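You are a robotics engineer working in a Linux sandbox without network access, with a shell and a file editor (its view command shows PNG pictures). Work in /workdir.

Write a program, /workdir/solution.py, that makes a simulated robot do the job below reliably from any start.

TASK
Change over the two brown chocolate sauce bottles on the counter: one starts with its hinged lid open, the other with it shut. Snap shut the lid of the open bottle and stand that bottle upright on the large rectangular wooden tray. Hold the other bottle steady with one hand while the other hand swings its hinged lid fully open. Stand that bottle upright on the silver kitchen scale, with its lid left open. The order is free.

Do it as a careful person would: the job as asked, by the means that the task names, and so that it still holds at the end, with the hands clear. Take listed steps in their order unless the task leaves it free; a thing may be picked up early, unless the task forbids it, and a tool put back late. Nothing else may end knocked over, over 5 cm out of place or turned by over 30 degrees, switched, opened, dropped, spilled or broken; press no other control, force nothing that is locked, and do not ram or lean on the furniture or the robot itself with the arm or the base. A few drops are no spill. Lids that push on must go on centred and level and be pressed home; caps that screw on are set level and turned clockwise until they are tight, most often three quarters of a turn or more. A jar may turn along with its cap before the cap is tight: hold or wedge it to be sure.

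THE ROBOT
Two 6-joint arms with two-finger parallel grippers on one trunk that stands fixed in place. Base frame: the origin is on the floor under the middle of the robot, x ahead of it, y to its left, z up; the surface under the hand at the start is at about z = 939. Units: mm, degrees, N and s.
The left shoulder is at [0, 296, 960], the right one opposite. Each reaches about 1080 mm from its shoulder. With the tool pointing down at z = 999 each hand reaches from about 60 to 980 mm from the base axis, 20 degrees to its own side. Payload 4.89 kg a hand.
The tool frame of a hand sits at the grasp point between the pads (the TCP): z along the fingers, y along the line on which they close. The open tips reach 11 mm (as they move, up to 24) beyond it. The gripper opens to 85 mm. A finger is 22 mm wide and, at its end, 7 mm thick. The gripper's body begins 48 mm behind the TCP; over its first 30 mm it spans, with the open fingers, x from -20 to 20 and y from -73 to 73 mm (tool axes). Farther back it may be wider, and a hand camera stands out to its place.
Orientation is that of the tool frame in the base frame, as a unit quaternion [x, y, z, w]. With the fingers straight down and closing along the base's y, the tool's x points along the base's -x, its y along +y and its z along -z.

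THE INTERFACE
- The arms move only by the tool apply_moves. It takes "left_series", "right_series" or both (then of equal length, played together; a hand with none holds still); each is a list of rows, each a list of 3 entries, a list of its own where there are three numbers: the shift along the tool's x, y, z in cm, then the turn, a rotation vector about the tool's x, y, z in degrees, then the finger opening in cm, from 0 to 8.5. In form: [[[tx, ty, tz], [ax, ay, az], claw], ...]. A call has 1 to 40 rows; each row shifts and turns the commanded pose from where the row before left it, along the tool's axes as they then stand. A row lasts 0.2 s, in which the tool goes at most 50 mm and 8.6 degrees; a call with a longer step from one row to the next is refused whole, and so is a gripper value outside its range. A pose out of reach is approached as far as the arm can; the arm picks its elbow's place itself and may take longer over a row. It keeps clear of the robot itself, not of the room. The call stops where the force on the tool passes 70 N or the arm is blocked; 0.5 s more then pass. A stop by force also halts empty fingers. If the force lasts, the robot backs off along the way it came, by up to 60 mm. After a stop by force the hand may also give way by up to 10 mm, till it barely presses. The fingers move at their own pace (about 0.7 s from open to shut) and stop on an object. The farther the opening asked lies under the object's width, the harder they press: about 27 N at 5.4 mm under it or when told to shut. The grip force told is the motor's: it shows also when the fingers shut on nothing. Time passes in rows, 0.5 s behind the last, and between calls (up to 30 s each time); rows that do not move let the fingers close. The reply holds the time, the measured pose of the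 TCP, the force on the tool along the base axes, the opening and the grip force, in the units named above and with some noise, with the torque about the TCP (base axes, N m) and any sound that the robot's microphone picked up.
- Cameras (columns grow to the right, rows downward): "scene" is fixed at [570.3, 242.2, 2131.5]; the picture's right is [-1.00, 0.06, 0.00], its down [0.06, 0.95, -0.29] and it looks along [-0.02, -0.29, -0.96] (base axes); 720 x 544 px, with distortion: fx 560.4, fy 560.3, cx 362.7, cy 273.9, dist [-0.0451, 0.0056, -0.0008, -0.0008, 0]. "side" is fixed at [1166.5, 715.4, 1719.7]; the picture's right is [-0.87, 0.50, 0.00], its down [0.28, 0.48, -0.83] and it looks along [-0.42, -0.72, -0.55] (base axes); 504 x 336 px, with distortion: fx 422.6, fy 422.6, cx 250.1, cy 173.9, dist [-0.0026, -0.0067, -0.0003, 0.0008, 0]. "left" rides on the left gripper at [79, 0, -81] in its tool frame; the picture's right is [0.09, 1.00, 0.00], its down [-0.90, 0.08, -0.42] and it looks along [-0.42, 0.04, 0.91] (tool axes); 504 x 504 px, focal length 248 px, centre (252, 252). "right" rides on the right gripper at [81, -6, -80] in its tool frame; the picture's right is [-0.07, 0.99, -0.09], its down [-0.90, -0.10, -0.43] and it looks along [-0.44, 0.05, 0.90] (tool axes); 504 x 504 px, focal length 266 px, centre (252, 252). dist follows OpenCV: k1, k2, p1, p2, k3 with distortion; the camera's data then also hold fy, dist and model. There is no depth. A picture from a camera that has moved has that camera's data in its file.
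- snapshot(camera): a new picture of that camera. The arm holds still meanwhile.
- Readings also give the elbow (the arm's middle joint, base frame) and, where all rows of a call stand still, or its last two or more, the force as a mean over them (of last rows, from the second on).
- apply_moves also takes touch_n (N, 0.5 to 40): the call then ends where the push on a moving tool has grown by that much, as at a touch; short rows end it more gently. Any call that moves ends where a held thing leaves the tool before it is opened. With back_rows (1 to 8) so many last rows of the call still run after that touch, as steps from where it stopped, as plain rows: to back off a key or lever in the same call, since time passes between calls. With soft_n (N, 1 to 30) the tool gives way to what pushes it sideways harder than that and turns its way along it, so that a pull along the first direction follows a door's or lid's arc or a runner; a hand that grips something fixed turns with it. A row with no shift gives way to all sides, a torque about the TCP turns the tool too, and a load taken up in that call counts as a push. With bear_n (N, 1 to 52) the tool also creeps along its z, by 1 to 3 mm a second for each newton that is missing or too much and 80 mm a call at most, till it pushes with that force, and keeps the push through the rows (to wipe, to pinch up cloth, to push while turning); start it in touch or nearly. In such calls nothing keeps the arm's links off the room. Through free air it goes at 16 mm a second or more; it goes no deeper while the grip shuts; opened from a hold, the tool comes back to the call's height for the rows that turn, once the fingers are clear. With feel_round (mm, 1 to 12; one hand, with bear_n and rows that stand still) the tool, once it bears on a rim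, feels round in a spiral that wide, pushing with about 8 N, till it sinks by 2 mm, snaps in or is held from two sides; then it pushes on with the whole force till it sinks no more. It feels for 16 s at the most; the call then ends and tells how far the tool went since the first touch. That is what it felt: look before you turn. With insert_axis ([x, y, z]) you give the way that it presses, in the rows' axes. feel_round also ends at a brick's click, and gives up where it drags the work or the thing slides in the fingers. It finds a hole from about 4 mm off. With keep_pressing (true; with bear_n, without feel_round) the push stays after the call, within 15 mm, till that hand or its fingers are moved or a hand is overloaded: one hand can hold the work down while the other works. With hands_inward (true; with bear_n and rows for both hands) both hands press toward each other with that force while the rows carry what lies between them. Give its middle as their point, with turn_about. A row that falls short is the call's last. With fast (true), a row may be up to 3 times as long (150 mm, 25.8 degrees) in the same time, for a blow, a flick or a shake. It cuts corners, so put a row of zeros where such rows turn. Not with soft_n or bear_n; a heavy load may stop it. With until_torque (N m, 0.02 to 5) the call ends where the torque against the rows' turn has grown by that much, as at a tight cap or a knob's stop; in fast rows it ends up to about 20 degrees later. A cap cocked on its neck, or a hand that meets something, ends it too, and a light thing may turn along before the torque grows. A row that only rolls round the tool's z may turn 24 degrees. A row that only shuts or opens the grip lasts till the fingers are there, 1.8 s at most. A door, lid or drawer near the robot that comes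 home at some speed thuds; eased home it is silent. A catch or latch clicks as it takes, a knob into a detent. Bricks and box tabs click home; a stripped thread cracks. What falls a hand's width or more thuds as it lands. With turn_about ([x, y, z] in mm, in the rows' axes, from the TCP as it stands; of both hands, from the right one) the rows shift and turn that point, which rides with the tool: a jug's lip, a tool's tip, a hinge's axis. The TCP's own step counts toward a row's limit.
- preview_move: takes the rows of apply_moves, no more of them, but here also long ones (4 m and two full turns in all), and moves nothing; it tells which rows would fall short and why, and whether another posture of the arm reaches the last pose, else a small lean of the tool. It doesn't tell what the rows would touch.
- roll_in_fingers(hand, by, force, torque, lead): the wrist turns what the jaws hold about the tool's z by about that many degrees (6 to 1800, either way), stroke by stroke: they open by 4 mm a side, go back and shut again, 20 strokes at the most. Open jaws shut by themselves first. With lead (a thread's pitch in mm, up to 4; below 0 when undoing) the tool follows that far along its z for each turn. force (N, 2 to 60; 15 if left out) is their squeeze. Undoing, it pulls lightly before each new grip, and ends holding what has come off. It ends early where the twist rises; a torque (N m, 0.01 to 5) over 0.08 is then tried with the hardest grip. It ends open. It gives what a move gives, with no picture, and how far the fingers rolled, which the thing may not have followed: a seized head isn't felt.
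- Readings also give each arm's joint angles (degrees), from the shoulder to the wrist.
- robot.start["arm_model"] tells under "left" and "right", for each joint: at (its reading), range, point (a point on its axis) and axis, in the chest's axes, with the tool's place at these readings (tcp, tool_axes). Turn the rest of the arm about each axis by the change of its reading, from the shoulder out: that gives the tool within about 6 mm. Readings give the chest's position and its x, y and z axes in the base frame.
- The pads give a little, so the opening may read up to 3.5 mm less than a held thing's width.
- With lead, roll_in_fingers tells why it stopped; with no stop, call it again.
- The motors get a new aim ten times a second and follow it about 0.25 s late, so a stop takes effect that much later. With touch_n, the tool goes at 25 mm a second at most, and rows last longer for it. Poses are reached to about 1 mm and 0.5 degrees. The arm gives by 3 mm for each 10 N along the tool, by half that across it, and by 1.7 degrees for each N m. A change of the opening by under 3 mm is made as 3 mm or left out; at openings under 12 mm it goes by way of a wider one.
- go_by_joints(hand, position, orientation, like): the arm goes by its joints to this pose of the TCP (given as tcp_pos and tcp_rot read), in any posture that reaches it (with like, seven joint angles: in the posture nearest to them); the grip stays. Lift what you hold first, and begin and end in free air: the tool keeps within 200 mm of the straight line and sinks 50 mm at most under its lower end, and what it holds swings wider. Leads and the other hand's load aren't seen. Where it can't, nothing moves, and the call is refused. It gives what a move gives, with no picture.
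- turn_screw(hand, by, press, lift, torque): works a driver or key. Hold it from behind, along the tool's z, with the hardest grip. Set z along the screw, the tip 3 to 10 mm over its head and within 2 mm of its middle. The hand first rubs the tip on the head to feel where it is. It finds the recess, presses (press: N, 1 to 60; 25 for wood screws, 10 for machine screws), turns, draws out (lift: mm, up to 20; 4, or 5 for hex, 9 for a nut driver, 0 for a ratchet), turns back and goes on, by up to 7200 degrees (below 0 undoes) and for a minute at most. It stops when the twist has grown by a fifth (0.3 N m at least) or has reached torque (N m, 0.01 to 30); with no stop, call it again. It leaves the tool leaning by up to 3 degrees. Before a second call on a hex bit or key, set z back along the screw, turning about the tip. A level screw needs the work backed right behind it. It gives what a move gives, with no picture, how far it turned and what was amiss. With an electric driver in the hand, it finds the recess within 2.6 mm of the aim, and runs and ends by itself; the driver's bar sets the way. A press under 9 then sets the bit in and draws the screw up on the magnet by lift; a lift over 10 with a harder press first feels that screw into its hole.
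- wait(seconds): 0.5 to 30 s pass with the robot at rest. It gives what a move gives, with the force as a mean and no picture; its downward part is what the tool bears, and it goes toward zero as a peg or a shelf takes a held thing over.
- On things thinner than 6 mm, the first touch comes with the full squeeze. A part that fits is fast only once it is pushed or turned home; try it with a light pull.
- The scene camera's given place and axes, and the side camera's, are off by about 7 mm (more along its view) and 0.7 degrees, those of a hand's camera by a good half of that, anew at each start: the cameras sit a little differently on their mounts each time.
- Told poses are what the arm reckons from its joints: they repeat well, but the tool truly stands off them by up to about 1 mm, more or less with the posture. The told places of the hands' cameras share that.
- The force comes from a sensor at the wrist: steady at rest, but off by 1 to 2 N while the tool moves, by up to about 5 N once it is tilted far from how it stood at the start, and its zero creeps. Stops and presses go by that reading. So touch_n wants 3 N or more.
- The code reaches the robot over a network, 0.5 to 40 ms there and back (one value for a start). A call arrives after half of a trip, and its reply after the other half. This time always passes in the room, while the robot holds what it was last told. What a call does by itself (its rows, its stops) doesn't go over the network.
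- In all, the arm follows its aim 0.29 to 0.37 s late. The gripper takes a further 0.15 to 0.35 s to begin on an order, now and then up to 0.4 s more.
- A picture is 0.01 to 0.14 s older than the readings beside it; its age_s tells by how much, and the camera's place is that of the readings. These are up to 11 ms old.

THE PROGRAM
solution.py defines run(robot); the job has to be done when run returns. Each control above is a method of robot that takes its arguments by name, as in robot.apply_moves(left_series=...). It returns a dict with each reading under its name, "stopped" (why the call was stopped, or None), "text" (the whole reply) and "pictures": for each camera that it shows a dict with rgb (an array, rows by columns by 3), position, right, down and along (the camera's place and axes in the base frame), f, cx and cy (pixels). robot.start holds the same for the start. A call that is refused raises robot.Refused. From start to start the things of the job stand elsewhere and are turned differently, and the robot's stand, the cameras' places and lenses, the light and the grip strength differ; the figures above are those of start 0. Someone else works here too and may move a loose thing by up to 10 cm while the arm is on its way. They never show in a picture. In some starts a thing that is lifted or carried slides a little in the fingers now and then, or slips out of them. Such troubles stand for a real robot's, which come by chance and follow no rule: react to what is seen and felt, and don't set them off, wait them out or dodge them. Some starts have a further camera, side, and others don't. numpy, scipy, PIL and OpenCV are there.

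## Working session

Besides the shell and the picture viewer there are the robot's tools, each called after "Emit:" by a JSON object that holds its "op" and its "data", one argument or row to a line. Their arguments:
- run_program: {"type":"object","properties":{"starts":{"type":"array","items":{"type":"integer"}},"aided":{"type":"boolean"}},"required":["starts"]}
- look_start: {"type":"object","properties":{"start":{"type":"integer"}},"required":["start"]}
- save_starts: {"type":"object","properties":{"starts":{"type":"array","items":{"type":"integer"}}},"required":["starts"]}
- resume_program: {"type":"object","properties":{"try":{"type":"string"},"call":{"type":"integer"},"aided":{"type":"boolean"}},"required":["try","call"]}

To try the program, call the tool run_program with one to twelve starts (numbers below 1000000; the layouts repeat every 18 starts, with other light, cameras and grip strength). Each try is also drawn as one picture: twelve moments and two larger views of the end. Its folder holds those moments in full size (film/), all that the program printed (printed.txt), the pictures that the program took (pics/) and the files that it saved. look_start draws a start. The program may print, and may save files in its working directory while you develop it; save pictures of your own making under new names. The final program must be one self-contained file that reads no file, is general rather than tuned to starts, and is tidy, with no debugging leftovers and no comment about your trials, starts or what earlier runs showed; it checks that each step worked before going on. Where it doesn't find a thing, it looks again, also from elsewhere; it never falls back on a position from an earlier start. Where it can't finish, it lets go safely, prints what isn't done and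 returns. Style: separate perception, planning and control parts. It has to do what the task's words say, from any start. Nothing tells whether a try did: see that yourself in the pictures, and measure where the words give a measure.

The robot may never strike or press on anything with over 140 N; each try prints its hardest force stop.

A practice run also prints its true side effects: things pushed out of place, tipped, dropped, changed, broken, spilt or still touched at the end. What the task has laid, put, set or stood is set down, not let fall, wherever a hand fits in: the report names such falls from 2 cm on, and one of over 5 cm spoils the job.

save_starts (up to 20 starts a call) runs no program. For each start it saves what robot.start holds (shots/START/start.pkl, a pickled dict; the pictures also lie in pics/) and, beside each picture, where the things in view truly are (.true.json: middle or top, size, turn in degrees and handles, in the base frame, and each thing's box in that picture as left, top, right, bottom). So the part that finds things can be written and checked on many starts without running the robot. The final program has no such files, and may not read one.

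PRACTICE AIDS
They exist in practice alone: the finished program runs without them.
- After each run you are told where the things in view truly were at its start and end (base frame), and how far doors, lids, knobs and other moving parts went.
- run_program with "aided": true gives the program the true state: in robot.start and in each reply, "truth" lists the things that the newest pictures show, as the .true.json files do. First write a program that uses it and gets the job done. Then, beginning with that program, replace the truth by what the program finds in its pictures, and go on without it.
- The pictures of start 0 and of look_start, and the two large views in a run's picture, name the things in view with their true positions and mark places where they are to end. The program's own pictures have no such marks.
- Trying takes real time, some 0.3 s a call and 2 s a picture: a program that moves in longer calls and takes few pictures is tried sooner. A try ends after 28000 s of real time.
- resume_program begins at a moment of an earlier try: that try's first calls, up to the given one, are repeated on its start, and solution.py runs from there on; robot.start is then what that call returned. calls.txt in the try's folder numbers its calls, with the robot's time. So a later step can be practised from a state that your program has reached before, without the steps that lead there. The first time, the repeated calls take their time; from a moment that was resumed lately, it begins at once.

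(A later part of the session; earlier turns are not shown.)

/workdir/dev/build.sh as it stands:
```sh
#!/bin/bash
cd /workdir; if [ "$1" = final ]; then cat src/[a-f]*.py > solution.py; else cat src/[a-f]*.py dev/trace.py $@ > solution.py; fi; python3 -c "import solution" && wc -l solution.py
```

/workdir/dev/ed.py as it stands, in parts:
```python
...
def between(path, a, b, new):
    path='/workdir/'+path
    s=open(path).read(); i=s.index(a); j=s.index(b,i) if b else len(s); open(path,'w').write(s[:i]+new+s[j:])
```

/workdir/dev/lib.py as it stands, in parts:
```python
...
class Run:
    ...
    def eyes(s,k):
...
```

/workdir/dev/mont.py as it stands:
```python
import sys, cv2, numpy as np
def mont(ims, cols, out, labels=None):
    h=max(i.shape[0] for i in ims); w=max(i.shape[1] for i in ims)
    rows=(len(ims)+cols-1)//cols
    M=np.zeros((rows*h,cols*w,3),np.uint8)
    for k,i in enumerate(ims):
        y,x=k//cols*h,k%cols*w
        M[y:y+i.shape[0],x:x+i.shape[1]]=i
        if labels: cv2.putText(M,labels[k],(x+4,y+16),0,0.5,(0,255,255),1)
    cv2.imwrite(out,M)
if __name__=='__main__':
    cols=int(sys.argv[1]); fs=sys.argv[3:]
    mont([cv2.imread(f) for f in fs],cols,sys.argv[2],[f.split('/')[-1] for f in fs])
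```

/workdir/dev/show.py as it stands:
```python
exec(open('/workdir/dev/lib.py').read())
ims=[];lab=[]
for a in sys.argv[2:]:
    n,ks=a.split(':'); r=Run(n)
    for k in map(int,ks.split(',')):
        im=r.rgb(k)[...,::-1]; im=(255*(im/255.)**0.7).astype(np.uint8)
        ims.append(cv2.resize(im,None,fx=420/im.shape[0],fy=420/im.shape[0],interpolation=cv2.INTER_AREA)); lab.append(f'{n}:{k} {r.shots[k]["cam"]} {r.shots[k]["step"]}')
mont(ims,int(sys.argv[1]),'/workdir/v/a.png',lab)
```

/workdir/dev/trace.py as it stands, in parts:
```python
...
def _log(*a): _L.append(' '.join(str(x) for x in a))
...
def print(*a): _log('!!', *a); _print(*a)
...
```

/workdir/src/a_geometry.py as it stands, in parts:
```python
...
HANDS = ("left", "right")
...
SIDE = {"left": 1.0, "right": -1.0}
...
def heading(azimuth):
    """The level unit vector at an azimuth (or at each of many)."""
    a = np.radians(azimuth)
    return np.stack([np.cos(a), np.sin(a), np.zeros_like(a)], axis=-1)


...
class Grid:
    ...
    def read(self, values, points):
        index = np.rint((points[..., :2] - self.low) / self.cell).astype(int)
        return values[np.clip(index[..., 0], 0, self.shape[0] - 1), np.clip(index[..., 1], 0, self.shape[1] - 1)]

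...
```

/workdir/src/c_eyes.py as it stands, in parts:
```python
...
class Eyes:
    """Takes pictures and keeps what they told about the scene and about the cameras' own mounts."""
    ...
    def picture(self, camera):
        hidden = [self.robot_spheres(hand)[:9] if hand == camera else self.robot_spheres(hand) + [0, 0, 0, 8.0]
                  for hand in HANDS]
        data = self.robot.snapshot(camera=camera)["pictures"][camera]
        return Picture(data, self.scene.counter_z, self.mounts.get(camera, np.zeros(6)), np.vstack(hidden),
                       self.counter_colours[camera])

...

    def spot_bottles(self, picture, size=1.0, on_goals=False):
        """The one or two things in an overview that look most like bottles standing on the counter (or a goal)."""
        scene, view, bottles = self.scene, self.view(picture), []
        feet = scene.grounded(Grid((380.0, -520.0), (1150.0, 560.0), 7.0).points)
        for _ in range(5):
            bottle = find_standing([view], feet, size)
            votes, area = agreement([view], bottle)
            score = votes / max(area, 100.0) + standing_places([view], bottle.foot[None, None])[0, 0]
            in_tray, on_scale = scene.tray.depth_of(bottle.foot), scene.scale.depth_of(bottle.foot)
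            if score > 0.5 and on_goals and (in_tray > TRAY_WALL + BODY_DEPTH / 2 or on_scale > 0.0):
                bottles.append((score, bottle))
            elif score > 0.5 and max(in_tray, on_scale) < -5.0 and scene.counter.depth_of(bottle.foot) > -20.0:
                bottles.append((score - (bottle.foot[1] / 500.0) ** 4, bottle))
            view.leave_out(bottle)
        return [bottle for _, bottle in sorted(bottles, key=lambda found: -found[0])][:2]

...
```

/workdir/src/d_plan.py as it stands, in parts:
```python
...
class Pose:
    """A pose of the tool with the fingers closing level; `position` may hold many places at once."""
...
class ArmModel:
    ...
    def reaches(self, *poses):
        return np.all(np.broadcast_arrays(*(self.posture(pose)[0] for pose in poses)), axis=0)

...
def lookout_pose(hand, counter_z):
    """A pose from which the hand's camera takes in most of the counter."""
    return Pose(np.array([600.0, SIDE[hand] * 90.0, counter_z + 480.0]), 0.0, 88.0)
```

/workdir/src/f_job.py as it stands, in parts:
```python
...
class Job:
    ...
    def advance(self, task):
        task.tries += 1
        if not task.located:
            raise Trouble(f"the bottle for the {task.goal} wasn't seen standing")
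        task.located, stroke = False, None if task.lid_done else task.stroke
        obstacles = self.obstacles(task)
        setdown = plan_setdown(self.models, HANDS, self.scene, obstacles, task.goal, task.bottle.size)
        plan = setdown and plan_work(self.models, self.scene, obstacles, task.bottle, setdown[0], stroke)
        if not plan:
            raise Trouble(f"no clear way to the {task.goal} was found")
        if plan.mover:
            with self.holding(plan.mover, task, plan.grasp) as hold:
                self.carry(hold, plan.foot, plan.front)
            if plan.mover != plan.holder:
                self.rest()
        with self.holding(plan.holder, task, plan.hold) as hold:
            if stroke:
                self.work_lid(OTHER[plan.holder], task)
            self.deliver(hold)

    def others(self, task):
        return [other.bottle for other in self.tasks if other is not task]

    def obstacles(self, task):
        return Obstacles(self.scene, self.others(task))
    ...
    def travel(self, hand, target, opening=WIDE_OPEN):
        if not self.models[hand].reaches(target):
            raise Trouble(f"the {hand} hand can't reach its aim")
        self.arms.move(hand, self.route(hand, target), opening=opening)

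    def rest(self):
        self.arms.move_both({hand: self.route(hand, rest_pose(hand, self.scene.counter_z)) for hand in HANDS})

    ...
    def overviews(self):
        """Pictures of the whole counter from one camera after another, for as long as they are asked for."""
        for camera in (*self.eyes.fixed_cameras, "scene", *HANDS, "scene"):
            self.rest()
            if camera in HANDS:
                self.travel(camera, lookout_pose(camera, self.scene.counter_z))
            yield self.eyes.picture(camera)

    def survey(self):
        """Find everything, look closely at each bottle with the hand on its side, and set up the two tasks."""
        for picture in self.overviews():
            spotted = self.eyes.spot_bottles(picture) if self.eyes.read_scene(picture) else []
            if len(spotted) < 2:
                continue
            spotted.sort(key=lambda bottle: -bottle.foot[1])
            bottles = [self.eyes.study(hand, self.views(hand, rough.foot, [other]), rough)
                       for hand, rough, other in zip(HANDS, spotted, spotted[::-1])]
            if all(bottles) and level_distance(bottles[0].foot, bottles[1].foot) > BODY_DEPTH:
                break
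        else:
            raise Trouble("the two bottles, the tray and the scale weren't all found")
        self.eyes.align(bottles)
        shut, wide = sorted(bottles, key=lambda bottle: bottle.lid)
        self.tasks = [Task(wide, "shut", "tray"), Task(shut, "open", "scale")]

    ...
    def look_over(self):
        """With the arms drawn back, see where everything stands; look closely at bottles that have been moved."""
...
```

```bash
cd /workdir && for s in 13 43; do grep -B14 "weight wasn" runs/018_start$s/log.txt | grep -v -E "snap|find_|plan_|^==" | sed 's/stopped in row//; s/ hand)//' | cut -c1-130; echo; done
```

```text
   #59 t120.9 l [569.4, -239.4, 1166.1] F[-0.5, 2.9, -1.3] w0.0 g30.8 
   #60 t125.1 l [329.3, 328.4, 1274.1] F[0.7, -0.5, -0.8] w0.0 g30.5 
   #62 t127.8 r [562.3, -249.2, 1048.1] F[-2.3, -0.7, 1.8] w46.0 g0.2 
   #63 t128.7 r [562.3, -249.2, 1047.9] F[-1.7, -1.3, 1.7] w45.5 g35.5  2 (right: TOUCH
   #64 t130.5 r [562.3, -249.2, 1048] F[-2.6, -0.8, 1.7] w84.7 g0.1 
   #65 t132.1 r [523.3, -287.8, 1098.2] F[-2.5, -0.9, 1.4] w84.7 g0.1 
!! Looking again, because the bottle's weight wasn't felt.
--
   #120 t251.4 r [562.5, -249.8, 1035.3] F[-3.3, -1.4, 1.9] w85.1 g0.1 
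   #121 t253.4 r [563.1, -250.3, 1035.3] F[-4.2, -0.7, 1.6] w45.5 g37.0 
   #123 t256.3 r [562.3, -249.7, 1048.9] F[-2.2, -0.7, 1.8] w45.5 g37.9 
   #124 t257.3 r [562.4, -249.6, 1049] F[-1.9, -1.4, -1.3] w45.1 g36.8  2 (right: TOUCH
   #125 t259.1 r [562.4, -249.6, 1049] F[-2.4, -1.5, 1.6] w84.7 g0.1 
   #126 t260.9 r [522.7, -288.7, 1099.2] F[-2, -0.6, 1.6] w84.7 g0.1 
!! Looking again, because the bottle's weight wasn't felt.

   #58 t124.9 r [625.9, -217.4, 1025.3] F[-0.6, -5.4, -0.7] w84.8 g0.1 
   #59 t127.3 r [626.1, -217.4, 1025.3] F[-1, -5.5, -0.6] w45.6 g23.4 
   #61 t130.3 r [626, -218, 1039.2] F[-0.5, -5.7, 1.6] w45.6 g22.6 
   #62 t131.4 r [626.2, -218, 1039.3] F[-0.2, -5.1, -3.7] w45.6 g23.4  3 (right: TOUCH
   #63 t133.2 r [626.1, -217.9, 1039.3] F[-0.4, -5.4, -1.2] w85.2 g0.0 
   #64 t135.0 r [587.5, -257.1, 1089.2] F[0.1, -5.1, -1.1] w85.2 g0.1 
!! Looking again, because the bottle's weight wasn't felt.
--
   #118 t242.9 l [568.5, 26.7, 1023.6] F[0.1, 1.9, 0.5] w85.2 g0.1 
   #119 t244.9 l [568.5, 27, 1023.1] F[-0.1, 1.7, 0.3] w45.6 g23.9 
   #121 t247.5 l [569.1, 27, 1037.5] F[-0.2, 1.3, 1.6] w45.6 g14.6 
   #122 t248.5 l [568.9, 26.7, 1037.4] F[0.4, 2.5, -2.6] w45.2 g22.9  3 (left: TOUCH
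   #123 t250.6 l [568.9, 26.7, 1037.5] F[0.4, 2.5, 0] w85.2 g0.1 
   #124 t252.4 l [530.2, 68.2, 1087.4] F[0.5, 2, -0.1] w85.2 g0.1 
!! Looking again, because the bottle's weight wasn't felt.
```

```bash
cd /workdir && cat > dev/x5.py <<'E'

_rng = np.random.default_rng(int(_time.time() * 1000) % 100000); _C = dict(spot=0, hold=0, deliver=0)
_sb = Eyes.spot_bottles
def _spot(self, picture, *a, **k):
    r = _sb(self, picture, *a, **k)
    return r[:1] if not k.get('on_goals') and picture.shape == (544, 720) and not self.mounts else r
Eyes.spot_bottles = _spot
_rs = Eyes.read_scene
def _read(self, picture, *a):
    if picture.shape == (544, 720) and not self.mounts: return False
    return _rs(self, picture, *a)
Eyes.read_scene = _read
def _shift(): return heading(_rng.uniform(0, 360)) * _rng.uniform(30, 100)
_adv = Job.advance
def _advance(self, task):
    if task.tries == 0:
        d = _shift(); task.bottle = replace(task.bottle, foot=task.bottle.foot + d); print('falsified bottle', d)
    return _adv(self, task)
Job.advance = _advance
_dl = Job.deliver
def _deliver(self, hold):
    g = hold.task.goal
    if not _C.get(g):
        _C[g] = 1; d = _shift(); r = getattr(self.scene, g); setattr(self.scene, g, replace(r, centre=r.centre + d)); print('falsified', g, d)
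    return _dl(self, hold)
Job.deliver = _deliver
E
dev/build.sh dev/x5.py; python3 - <<'E'
import pickle
for s in range(0,18):
    p=pickle.load(open(f'/workdir/shots/{s}/start.pkl','rb'))['pictures']; print(s,{k:v['rgb'].shape[:2] for k,v in p.items()} if s<4 else 'side' in p,end=' ')
E
```

```text
1632 solution.py
0 {'scene': (544, 720), 'right': (504, 504), 'left': (504, 504), 'side': (336, 504)} 1 {'scene': (544, 720), 'right': (504, 504), 'left': (504, 504), 'side': (336, 504)} 2 {'scene': (544, 720), 'right': (504, 504), 'left': (504, 504), 'side': (336, 504)} 3 {'scene': (544, 720), 'right': (504, 504), 'left': (504, 504), 'side': (336, 504)} 4 True 5 True 6 True 7 True 8 True 9 True 10 True 11 True 12 True 13 True 14 True 15 True 16 True 17 True 
```

```bash
cd /workdir && python3 - <<'E'
import pickle,collections
print(collections.Counter(str({k:v['rgb'].shape[:2] for k,v in pickle.load(open(f'/workdir/shots/{s}/start.pkl','rb'))['pictures'].items()}) for s in range(38)))
E
```

```text
Counter({"{'scene': (544, 720), 'right': (504, 504), 'left': (504, 504), 'side': (336, 504)}": 38})
```

Emit:
{"op": "run_program", "data": {
  "starts": [47,48,50,51,52,54],
  "aided": true
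}}

```text
start 47: the program ran to its end; ended at 286 s after 125 calls; force stops 0; side effects: none; picture: runs/019_start47/film.png
truly, at the start (base frame, mm): second chocolate sauce bottle flip lid middle [521.0, -260.0, 1118.0], turned to 150.0 degrees (shut 0.0, open 150.0); chocolate sauce bottle middle [510.0, -296.0, 1027.0], turned -18.0 degrees; wooden tray middle [992.0, -224.0, 975.0], turned 162.0 degrees; chocolate sauce bottle middle [594.0, -75.0, 1027.0], turned -21.0 degrees; chocolate sauce bottle flip lid middle [594.0, -76.0, 1114.0], turned to -0.0 degrees (shut 0.0, open 150.0); kitchen scale pan top [691.0, 137.0, 962.0], turned -93.0 degrees; kitchen scale tare button middle [584.0, 88.0, 963.0], slid to -0.0 (shut 0.0, open 2.0); kitchen scale middle [673.0, 138.0, 953.0], turned -93.0 degrees
truly, at the end (base frame, mm): second chocolate sauce bottle flip lid middle [995.0, -220.0, 1124.0], turned to -0.0 degrees (shut 0.0, open 150.0); chocolate sauce bottle middle [995.0, -219.0, 1036.0], turned 10.0 degrees; wooden tray middle [992.0, -224.0, 975.0], turned 162.0 degrees; chocolate sauce bottle middle [690.0, 137.0, 1045.0], turned -23.0 degrees; chocolate sauce bottle flip lid middle [704.0, 171.0, 1136.0], turned to 150.0 degrees (shut 0.0, open 150.0); kitchen scale pan top [691.0, 137.0, 962.0], turned -93.0 degrees
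truly, parts that move: second chocolate sauce bottle flip lid turns from 0 (shut) to 150 (open) degrees: 150 at the start, -0 to 150 on the way, -0 at the end; chocolate sauce bottle flip lid turns from 0 (shut) to 150 (open) degrees: -0 at the start, -0 to 150 on the way, 150 at the end; kitchen scale tare button slides from 0 (shut) to 2 (open) mm: -0 at the start, -0 to -0 on the way, -0 at the end
falsified bottle [-70.9 -38.1   0. ]
Looking again, because the bottle no longer stands as it did.
falsified tray [28.3 81.8  0. ]
falsified bottle [-56.8  -0.5   0. ]
Looking again, because the bottle no longer stands as it did.
falsified scale [ 52.  -55.5   0. ]

start 48: the program ran to its end; ended at 338 s after 145 calls; force stops 0; side effects: none; picture: runs/019_start48/film.png
truly, at the start (base frame, mm): second chocolate sauce bottle flip lid middle [745.0, -275.0, 1112.0], turned to 150.0 degrees (shut 0.0, open 150.0); chocolate sauce bottle middle [710.0, -286.0, 1021.0], turned -73.0 degrees; wooden tray middle [1077.0, -266.0, 969.0], turned -177.0 degrees; chocolate sauce bottle middle [686.0, -26.0, 1021.0], turned 81.0 degrees; chocolate sauce bottle flip lid middle [684.0, -26.0, 1115.0], turned to 20.8 degrees (shut 0.0, open 150.0); kitchen scale pan top [792.0, 229.0, 956.0], turned -94.0 degrees; kitchen scale tare button middle [685.0, 181.0, 957.0], slid to -0.0 (shut 0.0, open 2.0)
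truly, at the end (base frame, mm): second chocolate sauce bottle flip lid middle [1072.0, -270.0, 1117.0], turned to -0.0 degrees (shut 0.0, open 150.0); chocolate sauce bottle middle [1072.0, -270.0, 1030.0], turned 10.0 degrees; wooden tray middle [1077.0, -266.0, 969.0], turned -177.0 degrees; chocolate sauce bottle middle [794.0, 223.0, 1039.0], turned -19.0 degrees; chocolate sauce bottle flip lid middle [806.0, 259.0, 1130.0], turned to 150.0 degrees (shut 0.0, open 150.0); kitchen scale pan top [792.0, 229.0, 956.0], turned -94.0 degrees
truly, parts that move: second chocolate sauce bottle flip lid turns from 0 (shut) to 150 (open) degrees: 150 at the start, -0 to 150 on the way, -0 at the end; chocolate sauce bottle flip lid turns from 0 (shut) to 150 (open) degrees: 20.8 at the start, 6.9 to 150 on the way, 150 at the end; kitchen scale tare button slides from 0 (shut) to 2 (open) mm: -0 at the start, -0 to -0 on the way, -0 at the end; top counter chest drawer slides from 0 (shut) to 475 (open) mm: 0 at the start, 0 to 0 on the way, 0 at the end
falsified bottle [-27.5 -50.3   0. ]
Looking again, because the bottle no longer stands as it did.
falsified tray [-18.5  85.1   0. ]
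falsified bottle [ 49.9 -77.8   0. ]
Looking again, because the bottle no longer stands as it did.
Looking again, because the bottle slipped or touched something.
falsified scale [-59.2   0.6   0. ]

start 50: the program ran to its end; ended at 12 s after 8 calls; force stops 0; side effects: none; picture: runs/019_start50/film.png
truly, at the start (base frame, mm): second chocolate sauce bottle flip lid middle [684.0, -116.0, 1113.0], turned to 150.0 degrees (shut 0.0, open 150.0); chocolate sauce bottle middle [647.0, -124.0, 1022.0], turned -78.0 degrees; wooden tray middle [1033.0, -190.0, 970.0], turned 91.0 degrees; chocolate sauce bottle middle [635.0, 77.0, 1022.0], turned -165.0 degrees; chocolate sauce bottle flip lid middle [636.0, 76.0, 1117.0], turned to 20.2 degrees (shut 0.0, open 150.0); kitchen scale pan top [638.0, 228.0, 957.0], turned -90.0 degrees; kitchen scale tare button middle [534.0, 174.0, 958.0], slid to -0.0 (shut 0.0, open 2.0)
truly, at the end (base frame, mm): second chocolate sauce bottle flip lid middle [684.0, -116.0, 1113.0], turned to 150.0 degrees (shut 0.0, open 150.0); chocolate sauce bottle middle [647.0, -124.0, 1022.0], turned -78.0 degrees; wooden tray middle [1033.0, -190.0, 970.0], turned 91.0 degrees; chocolate sauce bottle middle [635.0, 77.0, 1022.0], turned -165.0 degrees; chocolate sauce bottle flip lid middle [636.0, 76.0, 1117.0], turned to 20.2 degrees (shut 0.0, open 150.0); kitchen scale pan top [638.0, 228.0, 957.0], turned -90.0 degrees; kitchen scale tare button middle [534.0, 174.0, 958.0], slid to -0.0 (shut 0.0, open 2.0); kitchen scale middle [620.0, 228.0, 948.0], turned -90.0 degrees
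truly, parts that move: second chocolate sauce bottle flip lid turns from 0 (shut) to 150 (open) degrees: 150 at the start, 150 to 150 on the way, 150 at the end; chocolate sauce bottle flip lid turns from 0 (shut) to 150 (open) degrees: 20.2 at the start, 20.2 to 20.2 on the way, 20.2 at the end; kitchen scale tare button slides from 0 (shut) to 2 (open) mm: -0 at the start, -0 to -0 on the way, -0 at the end
Stopped, because the left hand can't reach its aim.
Not done: shut a bottle's lid and stand that bottle on the tray.
Not done: open a bottle's lid and stand that bottle on the scale.

start 51: the program ran to its end; ended at 288 s after 123 calls; force stops 0; side effects: none; picture: runs/019_start51/film.png
truly, at the start (base frame, mm): second chocolate sauce bottle flip lid middle [545.0, -116.0, 1111.0], turned to 150.0 degrees (shut 0.0, open 150.0); chocolate sauce bottle middle [565.0, -84.0, 1020.0], turned 149.0 degrees; wooden tray middle [944.0, -118.0, 967.0], turned 8.0 degrees; chocolate sauce bottle middle [529.0, 98.0, 1020.0], turned 80.0 degrees; chocolate sauce bottle flip lid middle [529.0, 98.0, 1107.0], turned to -0.0 degrees (shut 0.0, open 150.0); kitchen scale pan top [691.0, 340.0, 954.0], turned -92.0 degrees; kitchen scale tare button middle [585.0, 289.0, 956.0], slid to -0.0 (shut 0.0, open 2.0); kitchen scale middle [673.0, 341.0, 945.0], turned -92.0 degrees
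truly, at the end (base frame, mm): second chocolate sauce bottle flip lid middle [951.0, -117.0, 1116.0], turned to -0.0 degrees (shut 0.0, open 150.0); chocolate sauce bottle middle [951.0, -116.0, 1029.0], turned 19.0 degrees; wooden tray middle [944.0, -118.0, 967.0], turned 8.0 degrees; chocolate sauce bottle middle [694.0, 338.0, 1038.0], turned -13.0 degrees; chocolate sauce bottle flip lid middle [703.0, 375.0, 1129.0], turned to 150.0 degrees (shut 0.0, open 150.0); kitchen scale pan top [691.0, 340.0, 954.0], turned -92.0 degrees; kitchen scale tare button middle [585.0, 289.0, 956.0], slid to -0.0 (shut 0.0, open 2.0)
truly, parts that move: second chocolate sauce bottle flip lid turns from 0 (shut) to 150 (open) degrees: 150 at the start, -0 to 150 on the way, -0 at the end; chocolate sauce bottle flip lid turns from 0 (shut) to 150 (open) degrees: -0 at the start, -0 to 150 on the way, 150 at the end; kitchen scale tare button slides from 0 (shut) to 2 (open) mm: -0 at the start, -0 to -0 on the way, -0 at the end
falsified bottle [-32.3  54.6   0. ]
Looking again, because the bottle no longer stands as it did.
falsified tray [ 39.5 -63.    0. ]
falsified bottle [-9.3 33.8  0. ]
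Looking again, because the bottle no longer stands as it did.
falsified scale [-59.8 -29.3   0. ]

start 52: the program ran to its end; ended at 320 s after 144 calls; force stops 0; side effects: none; picture: runs/019_start52/film.png
truly, at the start (base frame, mm): second chocolate sauce bottle flip lid middle [489.0, -151.0, 1114.0], turned to 140.2 degrees (shut 0.0, open 150.0); chocolate sauce bottle middle [507.0, -120.0, 1020.0], turned 151.0 degrees; wooden tray middle [997.0, -40.0, 967.0], turned -70.0 degrees; chocolate sauce bottle middle [513.0, 43.0, 1020.0], turned 95.0 degrees; chocolate sauce bottle flip lid middle [514.0, 43.0, 1107.0], turned to -0.0 degrees (shut 0.0, open 150.0); kitchen scale pan top [641.0, 311.0, 954.0], turned -88.0 degrees; kitchen scale tare button middle [539.0, 253.0, 956.0], slid to -0.0 (shut 0.0, open 2.0); kitchen scale middle [623.0, 310.0, 945.0], turned -88.0 degrees
truly, at the end (base frame, mm): second chocolate sauce bottle flip lid middle [954.0, -72.0, 1116.0], turned to -0.0 degrees (shut 0.0, open 150.0); chocolate sauce bottle middle [954.0, -72.0, 1029.0], turned 18.0 degrees; wooden tray middle [997.0, -40.0, 967.0], turned -70.0 degrees; chocolate sauce bottle middle [645.0, 312.0, 1038.0], turned -12.0 degrees; chocolate sauce bottle flip lid middle [653.0, 348.0, 1129.0], turned to 150.0 degrees (shut 0.0, open 150.0); kitchen scale pan top [641.0, 311.0, 954.0], turned -88.0 degrees; kitchen scale tare button middle [539.0, 253.0, 956.0], slid to -0.0 (shut 0.0, open 2.0); kitchen scale middle [623.0, 310.0, 945.0], turned -88.0 degrees
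truly, parts that move: second chocolate sauce bottle flip lid turns from 0 (shut) to 150 (open) degrees: 140.2 at the start, -0 to 140.2 on the way, -0 at the end; chocolate sauce bottle flip lid turns from 0 (shut) to 150 (open) degrees: -0 at the start, -0 to 150 on the way, 150 at the end; kitchen scale tare button slides from 0 (shut) to 2 (open) mm: -0 at the start, -0 to -0 on the way, -0 at the end
falsified bottle [-43.9  12.7   0. ]
Looking again, because the bottle no longer stands as it did.
falsified tray [-31.1  11.8   0. ]
falsified bottle [ 11.7 -40.7   0. ]
Looking again, because the bottle no longer stands as it did.
Looking again, because the bottle's weight wasn't felt.
falsified scale [-35.    0.2   0. ]

start 54: the program ran to its end; ended at 355 s after 167 calls; force stops 0; side effects: none; picture: runs/019_start54/film.png
truly, at the start (base frame, mm): second chocolate sauce bottle flip lid middle [561.0, -233.0, 1115.0], turned to 143.4 degrees (shut 0.0, open 150.0); chocolate sauce bottle middle [569.0, -197.0, 1022.0], turned 169.0 degrees; wooden tray middle [913.0, -154.0, 970.0], turned 165.0 degrees; chocolate sauce bottle middle [603.0, -9.0, 1022.0], turned 121.0 degrees; chocolate sauce bottle flip lid middle [602.0, -10.0, 1116.0], turned to 18.0 degrees (shut 0.0, open 150.0); kitchen scale pan top [688.0, 233.0, 957.0], turned -93.0 degrees; kitchen scale tare button middle [582.0, 183.0, 958.0], slid to -0.0 (shut 0.0, open 2.0); kitchen scale middle [670.0, 234.0, 948.0], turned -93.0 degrees
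truly, at the end (base frame, mm): second chocolate sauce bottle flip lid middle [917.0, -150.0, 1119.0], turned to -0.0 degrees (shut 0.0, open 150.0); chocolate sauce bottle middle [917.0, -150.0, 1031.0], turned 20.0 degrees; wooden tray middle [913.0, -154.0, 970.0], turned 165.0 degrees; chocolate sauce bottle middle [692.0, 230.0, 1040.0], turned -23.0 degrees; chocolate sauce bottle flip lid middle [707.0, 264.0, 1131.0], turned to 150.0 degrees (shut 0.0, open 150.0); kitchen scale pan top [688.0, 233.0, 957.0], turned -93.0 degrees; kitchen scale tare button middle [582.0, 183.0, 958.0], slid to -0.0 (shut 0.0, open 2.0)
truly, parts that move: second chocolate sauce bottle flip lid turns from 0 (shut) to 150 (open) degrees: 143.4 at the start, -0 to 143.5 on the way, -0 at the end; chocolate sauce bottle flip lid turns from 0 (shut) to 150 (open) degrees: 18 at the start, 14 to 150 on the way, 150 at the end; kitchen scale tare button slides from 0 (shut) to 2 (open) mm: -0 at the start, -0 to -0 on the way, -0 at the end
falsified bottle [-27.2  67.3   0. ]
Looking again, because the bottle no longer stands as it did.
Looking again, because the bottle slipped or touched something.
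falsified bottle [-54.2  31.9   0. ]
Looking again, because the bottle no longer stands as it did.
Looking again, because the bottle slipped or touched something.
falsified tray [ 43.2 -60.6   0. ]
falsified scale [12.7 34.2  0. ]
```

```bash
cd /workdir && head -20 runs/019_start50/log.txt | cut -c1-200; python3 - <<'E'
exec(open('/workdir/dev/lib.py').read())
r=Run('19_50')
for p in (90,80,70):
  for x in (400,450,500,550,600):
    print(p,x,[max([z for z in range(250,700,10) if r.models['left'].reaches(Pose(np.array([x,y,950.+z]),0.,p))]+[0]) for y in (100,200)],end=' | ')
  print()
E
```

```text
== survey
   #1 t2.1 l [329.7, 330.2, 1269.6] F[0.2, 0.5, -0.2] w85.3 g0.0 
   #1 t2.1 r [330, -330.6, 1269] F[0.5, 0.1, 0.1] w85.3 g0.0 
   #2 snap0 scene [([647, -124, 1022], -78, 0, 150.0), ([635, 77, 1022], -165, 0, 20.2)]
   #3 t3.4 l [330.8, 329.9, 1268.5] F[0.5, 0.7, 0.3] w85.3 g0.1 
   #3 t3.4 r [330.1, -329.6, 1269.1] F[0.3, 0.1, -0.2] w85.3 g0.0 
   #4 snap1 side [([647, -124, 1022], -78, 0, 150.0), ([635, 77, 1022], -165, 0, 20.2)]
   find_tray -> R([1012. -190.] 91 488)[('tray', [1033, -190], 91.0)] 1.7s
   find_scale -> None 2.9s
   #5 t9.5 l [329.8, 329.8, 1269.2] F[0.2, 0.9, 0.2] w85.3 g0.0 
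   #5 t9.5 r [330.1, -329.6, 1269.1] F[0.3, 0.1, -0.1] w85.3 g0.0 
   #6 snap2 scene [([647, -124, 1022], -78, 0, 150.0), ([635, 77, 1022], -165, 0, 20.2)]
   #7 t10.8 l [329.8, 329.8, 1269.1] F[0.1, 0.8, -0.1] w85.3 g0.0 
   #7 t10.8 r [329.7, -330.6, 1269.2] F[0.3, 0.3, -0.1] w85.3 g0.1 
!! Stopped, because the left hand can't reach its aim.
   #8 t12.1 l [329.8, 329.8, 1269.1] F[-0.1, 0.5, 0.2] w85.3 g0.0 
   #8 t12.1 r [330, -329.7, 1269.2] F[0.6, -0.1, 0] w85.3 g0.1 
!! Not done: shut a bottle's lid and stand that bottle on the tray.
!! Not done: open a bottle's lid and stand that bottle on the scale.
90 400 [490, 520] | 90 450 [470, 500] | 90 500 [450, 480] | 90 550 [420, 450] | 90 600 [390, 420] | 
80 400 [530, 550] | 80 450 [510, 540] | 80 500 [490, 520] | 80 550 [460, 500] | 80 600 [440, 470] | 
70 400 [560, 590] | 70 450 [550, 580] | 70 500 [530, 560] | 70 550 [510, 540] | 70 600 [480, 520] | 
```

```bash
cd /workdir && python3 - <<'E'
import sys; sys.path.insert(0,'dev'); from ed import *
sub('src/d_plan.py','[600.0, SIDE[hand] * 90.0, counter_z + 480.0]), 0.0, 88.0)','[500.0, SIDE[hand] * 130.0, counter_z + 430.0]), 0.0)')
E
cat > dev/x6.py <<'E'

_rs = Eyes.read_scene
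def _read(self, picture, *a):
    if picture.shape != (504, 504) and not self.mounts: return False
    return _rs(self, picture, *a)
Eyes.read_scene = _read
def _do(self):
    self.survey(); self.look_over()
    print(*[l[:150] for l in _L if 'find_' in l or 'study' in l], sep='\n')
Job.do = _do
def print(*a, **k): _log('!!', *a); _print(*a, **k) if 'Not done' not in a[0] else 0
E
dev/build.sh dev/x6.py
```

```text
1617 solution.py
```

Emit:
{"op": "run_program", "data": {
  "starts": [50,9,5,17],
  "aided": true
}}

```text
start 50: the program ran to its end; ended at 52 s after 30 calls; force stops 0; side effects: none; picture: runs/020_start50/film.png
truly, at the start (base frame, mm): second chocolate sauce bottle flip lid middle [684.0, -116.0, 1113.0], turned to 150.0 degrees (shut 0.0, open 150.0); chocolate sauce bottle middle [647.0, -124.0, 1022.0], turned -78.0 degrees; wooden tray middle [1033.0, -190.0, 970.0], turned 91.0 degrees; chocolate sauce bottle middle [635.0, 77.0, 1022.0], turned -165.0 degrees; chocolate sauce bottle flip lid middle [636.0, 76.0, 1117.0], turned to 20.2 degrees (shut 0.0, open 150.0); kitchen scale pan top [638.0, 228.0, 957.0], turned -90.0 degrees; kitchen scale tare button middle [534.0, 174.0, 958.0], slid to -0.0 (shut 0.0, open 2.0)
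truly, at the end (base frame, mm): second chocolate sauce bottle flip lid middle [684.0, -116.0, 1113.0], turned to 150.0 degrees (shut 0.0, open 150.0); chocolate sauce bottle middle [647.0, -124.0, 1022.0], turned -78.0 degrees; wooden tray middle [1033.0, -190.0, 970.0], turned 91.0 degrees; chocolate sauce bottle middle [635.0, 77.0, 1022.0], turned -165.0 degrees; chocolate sauce bottle flip lid middle [636.0, 76.0, 1117.0], turned to 20.2 degrees (shut 0.0, open 150.0); kitchen scale pan top [638.0, 228.0, 957.0], turned -90.0 degrees; kitchen scale tare button middle [534.0, 174.0, 958.0], slid to -0.0 (shut 0.0, open 2.0); kitchen scale middle [620.0, 228.0, 948.0], turned -90.0 degrees
truly, parts that move: second chocolate sauce bottle flip lid turns from 0 (shut) to 150 (open) degrees: 150 at the start, 150 to 150 on the way, 150 at the end; chocolate sauce bottle flip lid turns from 0 (shut) to 150 (open) degrees: 20.2 at the start, 20.2 to 20.2 on the way, 20.2 at the end; kitchen scale tare button slides from 0 (shut) to 2 (open) mm: -0 at the start, -0 to -0 on the way, -0 at the end
   find_tray -> None 1.8s
   find_tray -> R([1015. -202.] 94 488)[('tray', [1033.0, -190.0], 91.0)] 1.8s
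   find_scale -> R([616. 221.] -1 216)[(' pan', [638.0, 228.0], -90.0)] 3.0s
   study -> B([634.7  76.8 937. ] f105 l20 s1.002 ERR[-0.3 -0.2 -1.6] top-1.4 yaw0 tilt0 truelid20.2) 0.7s
   study -> B([ 647.4 -123.6  939.2] f-168 l149 s0.995 ERR[ 0.4  0.4 -0. ] top-0.3 yaw-0 tilt0 truelid150.0) 0.7s
   find_tray -> R([1033. -187.] 92 469)[('tray', [1033.0, -190.0], 91.0)] 0.6s
   find_scale -> R([616. 227.] 1 216)[(' pan', [638.0, 228.0], -90.0)] 0.5s

start 9: the program ran to its end; ended at 34 s after 18 calls; force stops 0; side effects: none; picture: runs/020_start9/film.png
truly, at the start (base frame, mm): second chocolate sauce bottle flip lid middle [779.0, -163.0, 1111.0], turned to 150.0 degrees (shut 0.0, open 150.0); chocolate sauce bottle middle [743.0, -156.0, 1020.0], turned -102.0 degrees; wooden tray middle [1042.0, -208.0, 968.0], turned -91.0 degrees; chocolate sauce bottle middle [666.0, -105.0, 1020.0], turned 87.0 degrees; chocolate sauce bottle flip lid middle [664.0, -105.0, 1115.0], turned to 20.7 degrees (shut 0.0, open 150.0); kitchen scale pan top [787.0, 217.0, 955.0], turned -96.0 degrees
truly, at the end (base frame, mm): second chocolate sauce bottle flip lid middle [779.0, -163.0, 1111.0], turned to 150.0 degrees (shut 0.0, open 150.0); chocolate sauce bottle middle [743.0, -156.0, 1020.0], turned -102.0 degrees; wooden tray middle [1042.0, -208.0, 968.0], turned -91.0 degrees; chocolate sauce bottle middle [666.0, -105.0, 1020.0], turned 87.0 degrees; chocolate sauce bottle flip lid middle [664.0, -105.0, 1115.0], turned to 20.7 degrees (shut 0.0, open 150.0); kitchen scale pan top [787.0, 217.0, 955.0], turned -96.0 degrees
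truly, parts that move: second chocolate sauce bottle flip lid turns from 0 (shut) to 150 (open) degrees: 150 at the start, 150 to 150 on the way, 150 at the end; chocolate sauce bottle flip lid turns from 0 (shut) to 150 (open) degrees: 20.7 at the start, 20.7 to 20.7 on the way, 20.7 at the end; kitchen scale tare button slides from 0 (shut) to 2 (open) mm: -0 at the start, -0 to -0 on the way, -0 at the end
Stopped, because a pose was out of reach.

start 5: the program ran to its end; ended at 31 s after 16 calls; force stops 0; side effects: none; picture: runs/020_start5/film.png
truly, at the start (base frame, mm): second chocolate sauce bottle flip lid middle [511.0, -263.0, 1116.0], turned to 138.9 degrees (shut 0.0, open 150.0); chocolate sauce bottle middle [543.0, -248.0, 1022.0], turned 115.0 degrees; wooden tray middle [930.0, -174.0, 969.0], turned 87.0 degrees; chocolate sauce bottle middle [572.0, -136.0, 1022.0], turned 106.0 degrees; chocolate sauce bottle flip lid middle [573.0, -136.0, 1109.0], turned to -0.0 degrees (shut 0.0, open 150.0); kitchen scale pan top [651.0, 199.0, 956.0], turned -87.0 degrees; kitchen scale tare button middle [551.0, 139.0, 958.0], slid to -0.0 (shut 0.0, open 2.0)
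truly, at the end (base frame, mm): second chocolate sauce bottle flip lid middle [511.0, -263.0, 1116.0], turned to 138.9 degrees (shut 0.0, open 150.0); chocolate sauce bottle middle [543.0, -248.0, 1022.0], turned 115.0 degrees; wooden tray middle [930.0, -174.0, 969.0], turned 87.0 degrees; chocolate sauce bottle middle [572.0, -136.0, 1022.0], turned 106.0 degrees; chocolate sauce bottle flip lid middle [573.0, -136.0, 1109.0], turned to -0.0 degrees (shut 0.0, open 150.0); kitchen scale pan top [651.0, 199.0, 956.0], turned -87.0 degrees; kitchen scale tare button middle [551.0, 139.0, 958.0], slid to -0.0 (shut 0.0, open 2.0)
truly, parts that move: second chocolate sauce bottle flip lid turns from 0 (shut) to 150 (open) degrees: 138.9 at the start, 138.9 to 138.9 on the way, 138.9 at the end; chocolate sauce bottle flip lid turns from 0 (shut) to 150 (open) degrees: -0 at the start, -0 to -0 on the way, -0 at the end; kitchen scale tare button slides from 0 (shut) to 2 (open) mm: -0 at the start, -0 to -0 on the way, -0 at the end
Stopped, because a pose was out of reach.

start 17: the program ran to its end; ended at 45 s after 27 calls; force stops 0; side effects: none; picture: runs/020_start17/film.png
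truly, at the start (base frame, mm): second chocolate sauce bottle flip lid middle [730.0, -37.0, 1119.0], turned to 150.0 degrees (shut 0.0, open 150.0); chocolate sauce bottle middle [693.0, -39.0, 1028.0], turned -87.0 degrees; wooden tray middle [1007.0, -32.0, 976.0], turned -165.0 degrees; chocolate sauce bottle middle [578.0, 77.0, 1028.0], turned 36.0 degrees; chocolate sauce bottle flip lid middle [578.0, 77.0, 1116.0], turned to -0.0 degrees (shut 0.0, open 150.0); kitchen scale pan top [682.0, 336.0, 963.0], turned -87.0 degrees; kitchen scale tare button middle [580.0, 276.0, 964.0], slid to -0.0 (shut 0.0, open 2.0)
truly, at the end (base frame, mm): second chocolate sauce bottle flip lid middle [730.0, -37.0, 1119.0], turned to 150.0 degrees (shut 0.0, open 150.0); chocolate sauce bottle middle [693.0, -39.0, 1028.0], turned -87.0 degrees; wooden tray middle [1007.0, -32.0, 976.0], turned -165.0 degrees; chocolate sauce bottle middle [578.0, 77.0, 1028.0], turned 36.0 degrees; chocolate sauce bottle flip lid middle [578.0, 77.0, 1116.0], turned to -0.0 degrees (shut 0.0, open 150.0); kitchen scale pan top [682.0, 336.0, 963.0], turned -87.0 degrees; kitchen scale tare button middle [580.0, 276.0, 964.0], slid to -0.0 (shut 0.0, open 2.0)
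truly, parts that move: second chocolate sauce bottle flip lid turns from 0 (shut) to 150 (open) degrees: 150 at the start, 150 to 150 on the way, 150 at the end; chocolate sauce bottle flip lid turns from 0 (shut) to 150 (open) degrees: -0 at the start, -0 to -0 on the way, -0 at the end; kitchen scale tare button slides from 0 (shut) to 2 (open) mm: -0 at the start, -0 to -0 on the way, -0 at the end
   find_tray -> R([970. -19.] 17 432)[('tray', [1007.0, -32.0], -165.0)] 1.7s
   find_scale -> R([664. 341.] 3 224)[(' pan', [682.0, 336.0], -87.0)] 3.0s
   study -> B([578.4  78.5 941.2] f-56 l0 s1.003 ERR[ 0.4  1.5 -3.3] top-2.9 yaw-2 tilt0 truelid-0.0) 0.7s
   study -> B([692.6 -40.2 939.7] f-178 l147 s1.007 ERR[-0.4 -1.2 -4.5] top-3.9 yaw-1 tilt0 truelid150.0) 0.8s
   find_tray -> R([1009.  -28.] 16 469)[('tray', [1007.0, -32.0], -165.0)] 0.6s
   find_scale -> R([658. 332.] 4 220)[(' pan', [682.0, 336.0], -87.0)] 0.4s
```

```bash
cd /workdir && for s in 9 5; do grep -E "find_|spot_|study|out of reach|snap" runs/020_start$s/log.txt | sed -E 's/\[\(\[.*//' | cut -c1-330 | tail -12; echo; done; rm -f v/a.png; python3 dev/show.py 4 20_9:3,4 20_5:3 20_50:3
```

```text
   #4 snap1 side 
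   #6 snap2 scene 
   #9 snap3 left 
   find_tray -> None 1.8s
   #12 snap4 right 
   find_tray -> R([1009. -226.] 88 488)[('tray', [1042, -208], -91.0)] 1.7s
   find_scale -> R([763. 209.] -8 216)[(' pan', [787, 217], -96.0)] 3.1s
   spot_bottles -> [B([ 732. -153.  939.] f23 l54 s1.000 ERR[-11.    3.    2.2] top2.3 yaw-145 tilt0 truelid150.0), B([ 673. -107.  939.] f43 l140 s1.000 ERR[ 7.  -2.   2.2] top2.3 yaw46 tilt0 truelid20.7)] 0.6s
   #14 snap5 left 
   #16 snap6 left 
   #17 t29.6 l [655.6, -97.7, 1190.5] F[0.5, -0.5, -0.4] w85.3 g0.0 left hand out of reach, approached as far as the arm can: row 3 (row 3: the arm would meet the other arm; short by 8.0 mm and 8.0 degrees)
!! Stopped, because a pose was out of reach.

   #2 snap0 scene 
   #4 snap1 side 
   #6 snap2 scene 
   #9 snap3 left 
   find_tray -> None 1.8s
   #12 snap4 right 
   find_tray -> R([ 901. -172.] 86 469)[('tray', [930, -174], 87.0)] 1.8s
   find_scale -> R([628. 194.] 2 220)[(' pan', [651, 199], -87.0)] 3.1s
   spot_bottles -> [B([ 572. -139.  939.] f-144 l2 s1.000 ERR[ 0.  -3.   0.2] top0.3 yaw-160 tilt0 truelid-0.0), B([ 539. -249.  939.] f24 l136 s1.000 ERR[-4.  -1.   0.2] top0.3 yaw-1 tilt0 truelid138.9)] 0.7s
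   #14 snap5 left 
   #15 t27.4 l [573.4, -105, 1189] F[-0.3, -0.9, 0.2] w85.2 g0.1 left hand out of reach, approached as far as the arm can: row 6 (row 6: the arm would meet the other arm; short by 7.0 mm and 7.0 degrees)
!! Stopped, because a pose was out of reach.
```

View /workdir/v/a.png

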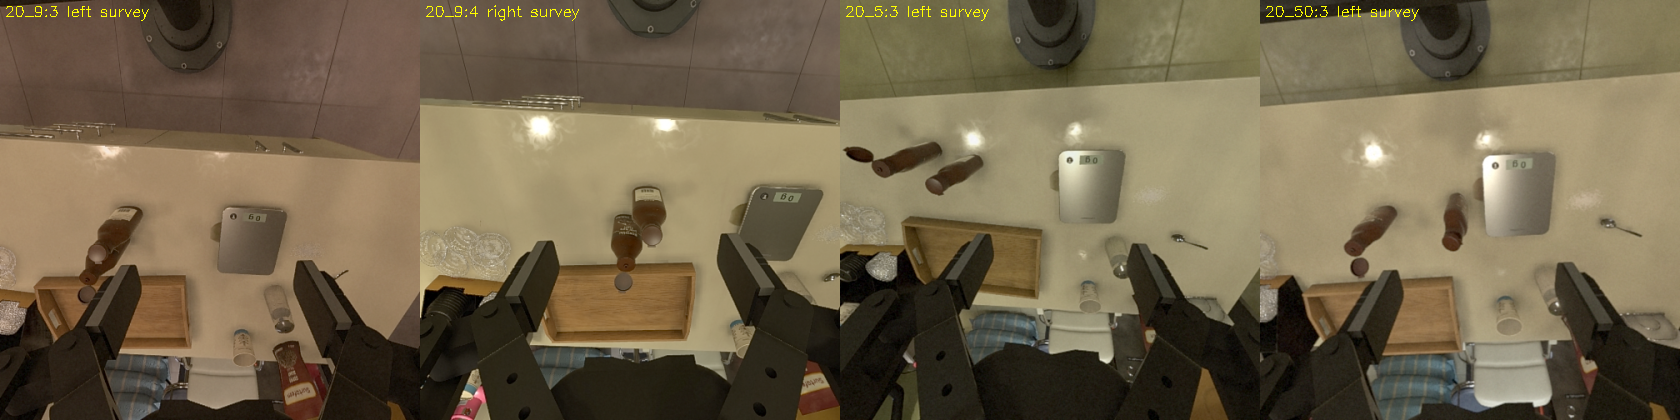

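```bash
cd /workdir && python3 - <<'E'
import sys; sys.path.insert(0,'dev'); from ed import *
sub('src/d_plan.py','[500.0, SIDE[hand] * 130.0, counter_z + 430.0]), 0.0)','[580.0, SIDE[hand] * 120.0, counter_z + 430.0]), 0.0, 78.0)')
between('src/f_job.py','''        for camera in (*self.eyes.fixed_cameras''','''    def survey''','''        self.rest()
        for camera in (*self.eyes.fixed_cameras, "scene", "right", "left", "scene"):
            if camera in HANDS:
                self.travel(camera, lookout_pose(camera, self.scene.counter_z))
            picture = self.eyes.picture(camera)
            if camera in HANDS:
                self.rest()
            yield picture

''')
E
dev/build.sh dev/x6.py
```

```text
1620 solution.py
```

Emit:
{"op": "run_program", "data": {
  "starts": [9,5,2],
  "aided": true
}}

```text
start 9: the program ran to its end; ended at 45 s after 25 calls; force stops 0; side effects: none; picture: runs/021_start9/film.png
truly, at the start (base frame, mm): second chocolate sauce bottle flip lid middle [779.0, -163.0, 1111.0], turned to 150.0 degrees (shut 0.0, open 150.0); chocolate sauce bottle middle [743.0, -156.0, 1020.0], turned -102.0 degrees; wooden tray middle [1042.0, -208.0, 968.0], turned -91.0 degrees; chocolate sauce bottle middle [666.0, -105.0, 1020.0], turned 87.0 degrees; chocolate sauce bottle flip lid middle [664.0, -105.0, 1115.0], turned to 20.7 degrees (shut 0.0, open 150.0); kitchen scale pan top [787.0, 217.0, 955.0], turned -96.0 degrees
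truly, at the end (base frame, mm): second chocolate sauce bottle flip lid middle [779.0, -163.0, 1111.0], turned to 150.0 degrees (shut 0.0, open 150.0); chocolate sauce bottle middle [743.0, -156.0, 1020.0], turned -102.0 degrees; wooden tray middle [1042.0, -208.0, 968.0], turned -91.0 degrees; chocolate sauce bottle middle [666.0, -105.0, 1020.0], turned 87.0 degrees; chocolate sauce bottle flip lid middle [664.0, -105.0, 1115.0], turned to 20.7 degrees (shut 0.0, open 150.0); kitchen scale pan top [787.0, 217.0, 955.0], turned -96.0 degrees
truly, parts that move: second chocolate sauce bottle flip lid turns from 0 (shut) to 150 (open) degrees: 150 at the start, 150 to 150 on the way, 150 at the end; chocolate sauce bottle flip lid turns from 0 (shut) to 150 (open) degrees: 20.7 at the start, 20.7 to 20.7 on the way, 20.7 at the end; kitchen scale tare button slides from 0 (shut) to 2 (open) mm: -0 at the start, -0 to -0 on the way, -0 at the end
   find_tray -> R([1015. -211.] 86 469)[('tray', [1042.0, -208.0], -91.0)] 1.7s
   find_scale -> R([769. 212.] -6 216)[(' pan', [787.0, 217.0], -96.0)] 2.9s
   study -> B([ 666.5 -105.4  937.3] f-3 l21 s1.000 ERR[ 0.5 -0.4  0.6] top0.7 yaw0 tilt0 truelid20.7) 0.7s
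   study -> B([ 743.  -155.8  938.9] f167 l148 s0.993 ERR[0.  0.2 1.5] top1.0 yaw-1 tilt0 truelid150.0) 0.7s
   find_tray -> R([1039. -205.] 89 460)[('tray', [1042.0, -208.0], -91.0)] 0.6s
   find_scale -> R([769. 215.] -6 216)[(' pan', [787.0, 217.0], -96.0)] 0.5s

start 5: the program ran to its end; ended at 22 s after 12 calls; force stops 0; side effects: none; picture: runs/021_start5/film.png
truly, at the start (base frame, mm): second chocolate sauce bottle flip lid middle [511.0, -263.0, 1116.0], turned to 138.9 degrees (shut 0.0, open 150.0); chocolate sauce bottle middle [543.0, -248.0, 1022.0], turned 115.0 degrees; wooden tray middle [930.0, -174.0, 969.0], turned 87.0 degrees; chocolate sauce bottle middle [572.0, -136.0, 1022.0], turned 106.0 degrees; chocolate sauce bottle flip lid middle [573.0, -136.0, 1109.0], turned to -0.0 degrees (shut 0.0, open 150.0); kitchen scale pan top [651.0, 199.0, 956.0], turned -87.0 degrees; kitchen scale tare button middle [551.0, 139.0, 958.0], slid to -0.0 (shut 0.0, open 2.0)
truly, at the end (base frame, mm): second chocolate sauce bottle flip lid middle [511.0, -263.0, 1116.0], turned to 138.9 degrees (shut 0.0, open 150.0); chocolate sauce bottle middle [543.0, -248.0, 1022.0], turned 115.0 degrees; wooden tray middle [930.0, -174.0, 969.0], turned 87.0 degrees; chocolate sauce bottle middle [572.0, -136.0, 1022.0], turned 106.0 degrees; chocolate sauce bottle flip lid middle [573.0, -136.0, 1109.0], turned to -0.0 degrees (shut 0.0, open 150.0); kitchen scale pan top [651.0, 199.0, 956.0], turned -87.0 degrees; kitchen scale tare button middle [551.0, 139.0, 958.0], slid to -0.0 (shut 0.0, open 2.0)
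truly, parts that move: second chocolate sauce bottle flip lid turns from 0 (shut) to 150 (open) degrees: 138.9 at the start, 138.9 to 138.9 on the way, 138.9 at the end; chocolate sauce bottle flip lid turns from 0 (shut) to 150 (open) degrees: -0 at the start, -0 to -0 on the way, -0 at the end; kitchen scale tare button slides from 0 (shut) to 2 (open) mm: -0 at the start, -0 to -0 on the way, -0 at the end
Stopped, because the two bottles, the tray and the scale weren't all found.

start 2: the program ran to its end; ended at 22 s after 12 calls; force stops 0; side effects: none; picture: runs/021_start2/film.png
truly, at the start (base frame, mm): second chocolate sauce bottle flip lid middle [663.0, -316.0, 1124.0], turned to 141.3 degrees (shut 0.0, open 150.0); chocolate sauce bottle middle [696.0, -302.0, 1030.0], turned 113.0 degrees; wooden tray middle [1052.0, -156.0, 978.0], turned -8.0 degrees; chocolate sauce bottle middle [567.0, -208.0, 1030.0], turned 104.0 degrees; chocolate sauce bottle flip lid middle [567.0, -208.0, 1118.0], turned to -0.0 degrees (shut 0.0, open 150.0); kitchen scale pan top [655.0, 126.0, 965.0], turned -84.0 degrees; kitchen scale tare button middle [557.0, 61.0, 966.0], slid to -0.0 (shut 0.0, open 2.0); kitchen scale middle [637.0, 124.0, 956.0], turned -84.0 degrees
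truly, at the end (base frame, mm): second chocolate sauce bottle flip lid middle [663.0, -316.0, 1124.0], turned to 141.3 degrees (shut 0.0, open 150.0); chocolate sauce bottle middle [696.0, -302.0, 1030.0], turned 113.0 degrees; wooden tray middle [1052.0, -156.0, 978.0], turned -8.0 degrees; chocolate sauce bottle middle [567.0, -208.0, 1030.0], turned 104.0 degrees; chocolate sauce bottle flip lid middle [567.0, -208.0, 1118.0], turned to -0.0 degrees (shut 0.0, open 150.0); kitchen scale pan top [655.0, 126.0, 965.0], turned -84.0 degrees
truly, parts that move: second chocolate sauce bottle flip lid turns from 0 (shut) to 150 (open) degrees: 141.3 at the start, 141.3 to 141.3 on the way, 141.3 at the end; chocolate sauce bottle flip lid turns from 0 (shut) to 150 (open) degrees: -0 at the start, -0 to -0 on the way, -0 at the end; kitchen scale tare button slides from 0 (shut) to 2 (open) mm: -0 at the start, -0 to -0 on the way, -0 at the end
Stopped, because the two bottles, the tray and the scale weren't all found.
```

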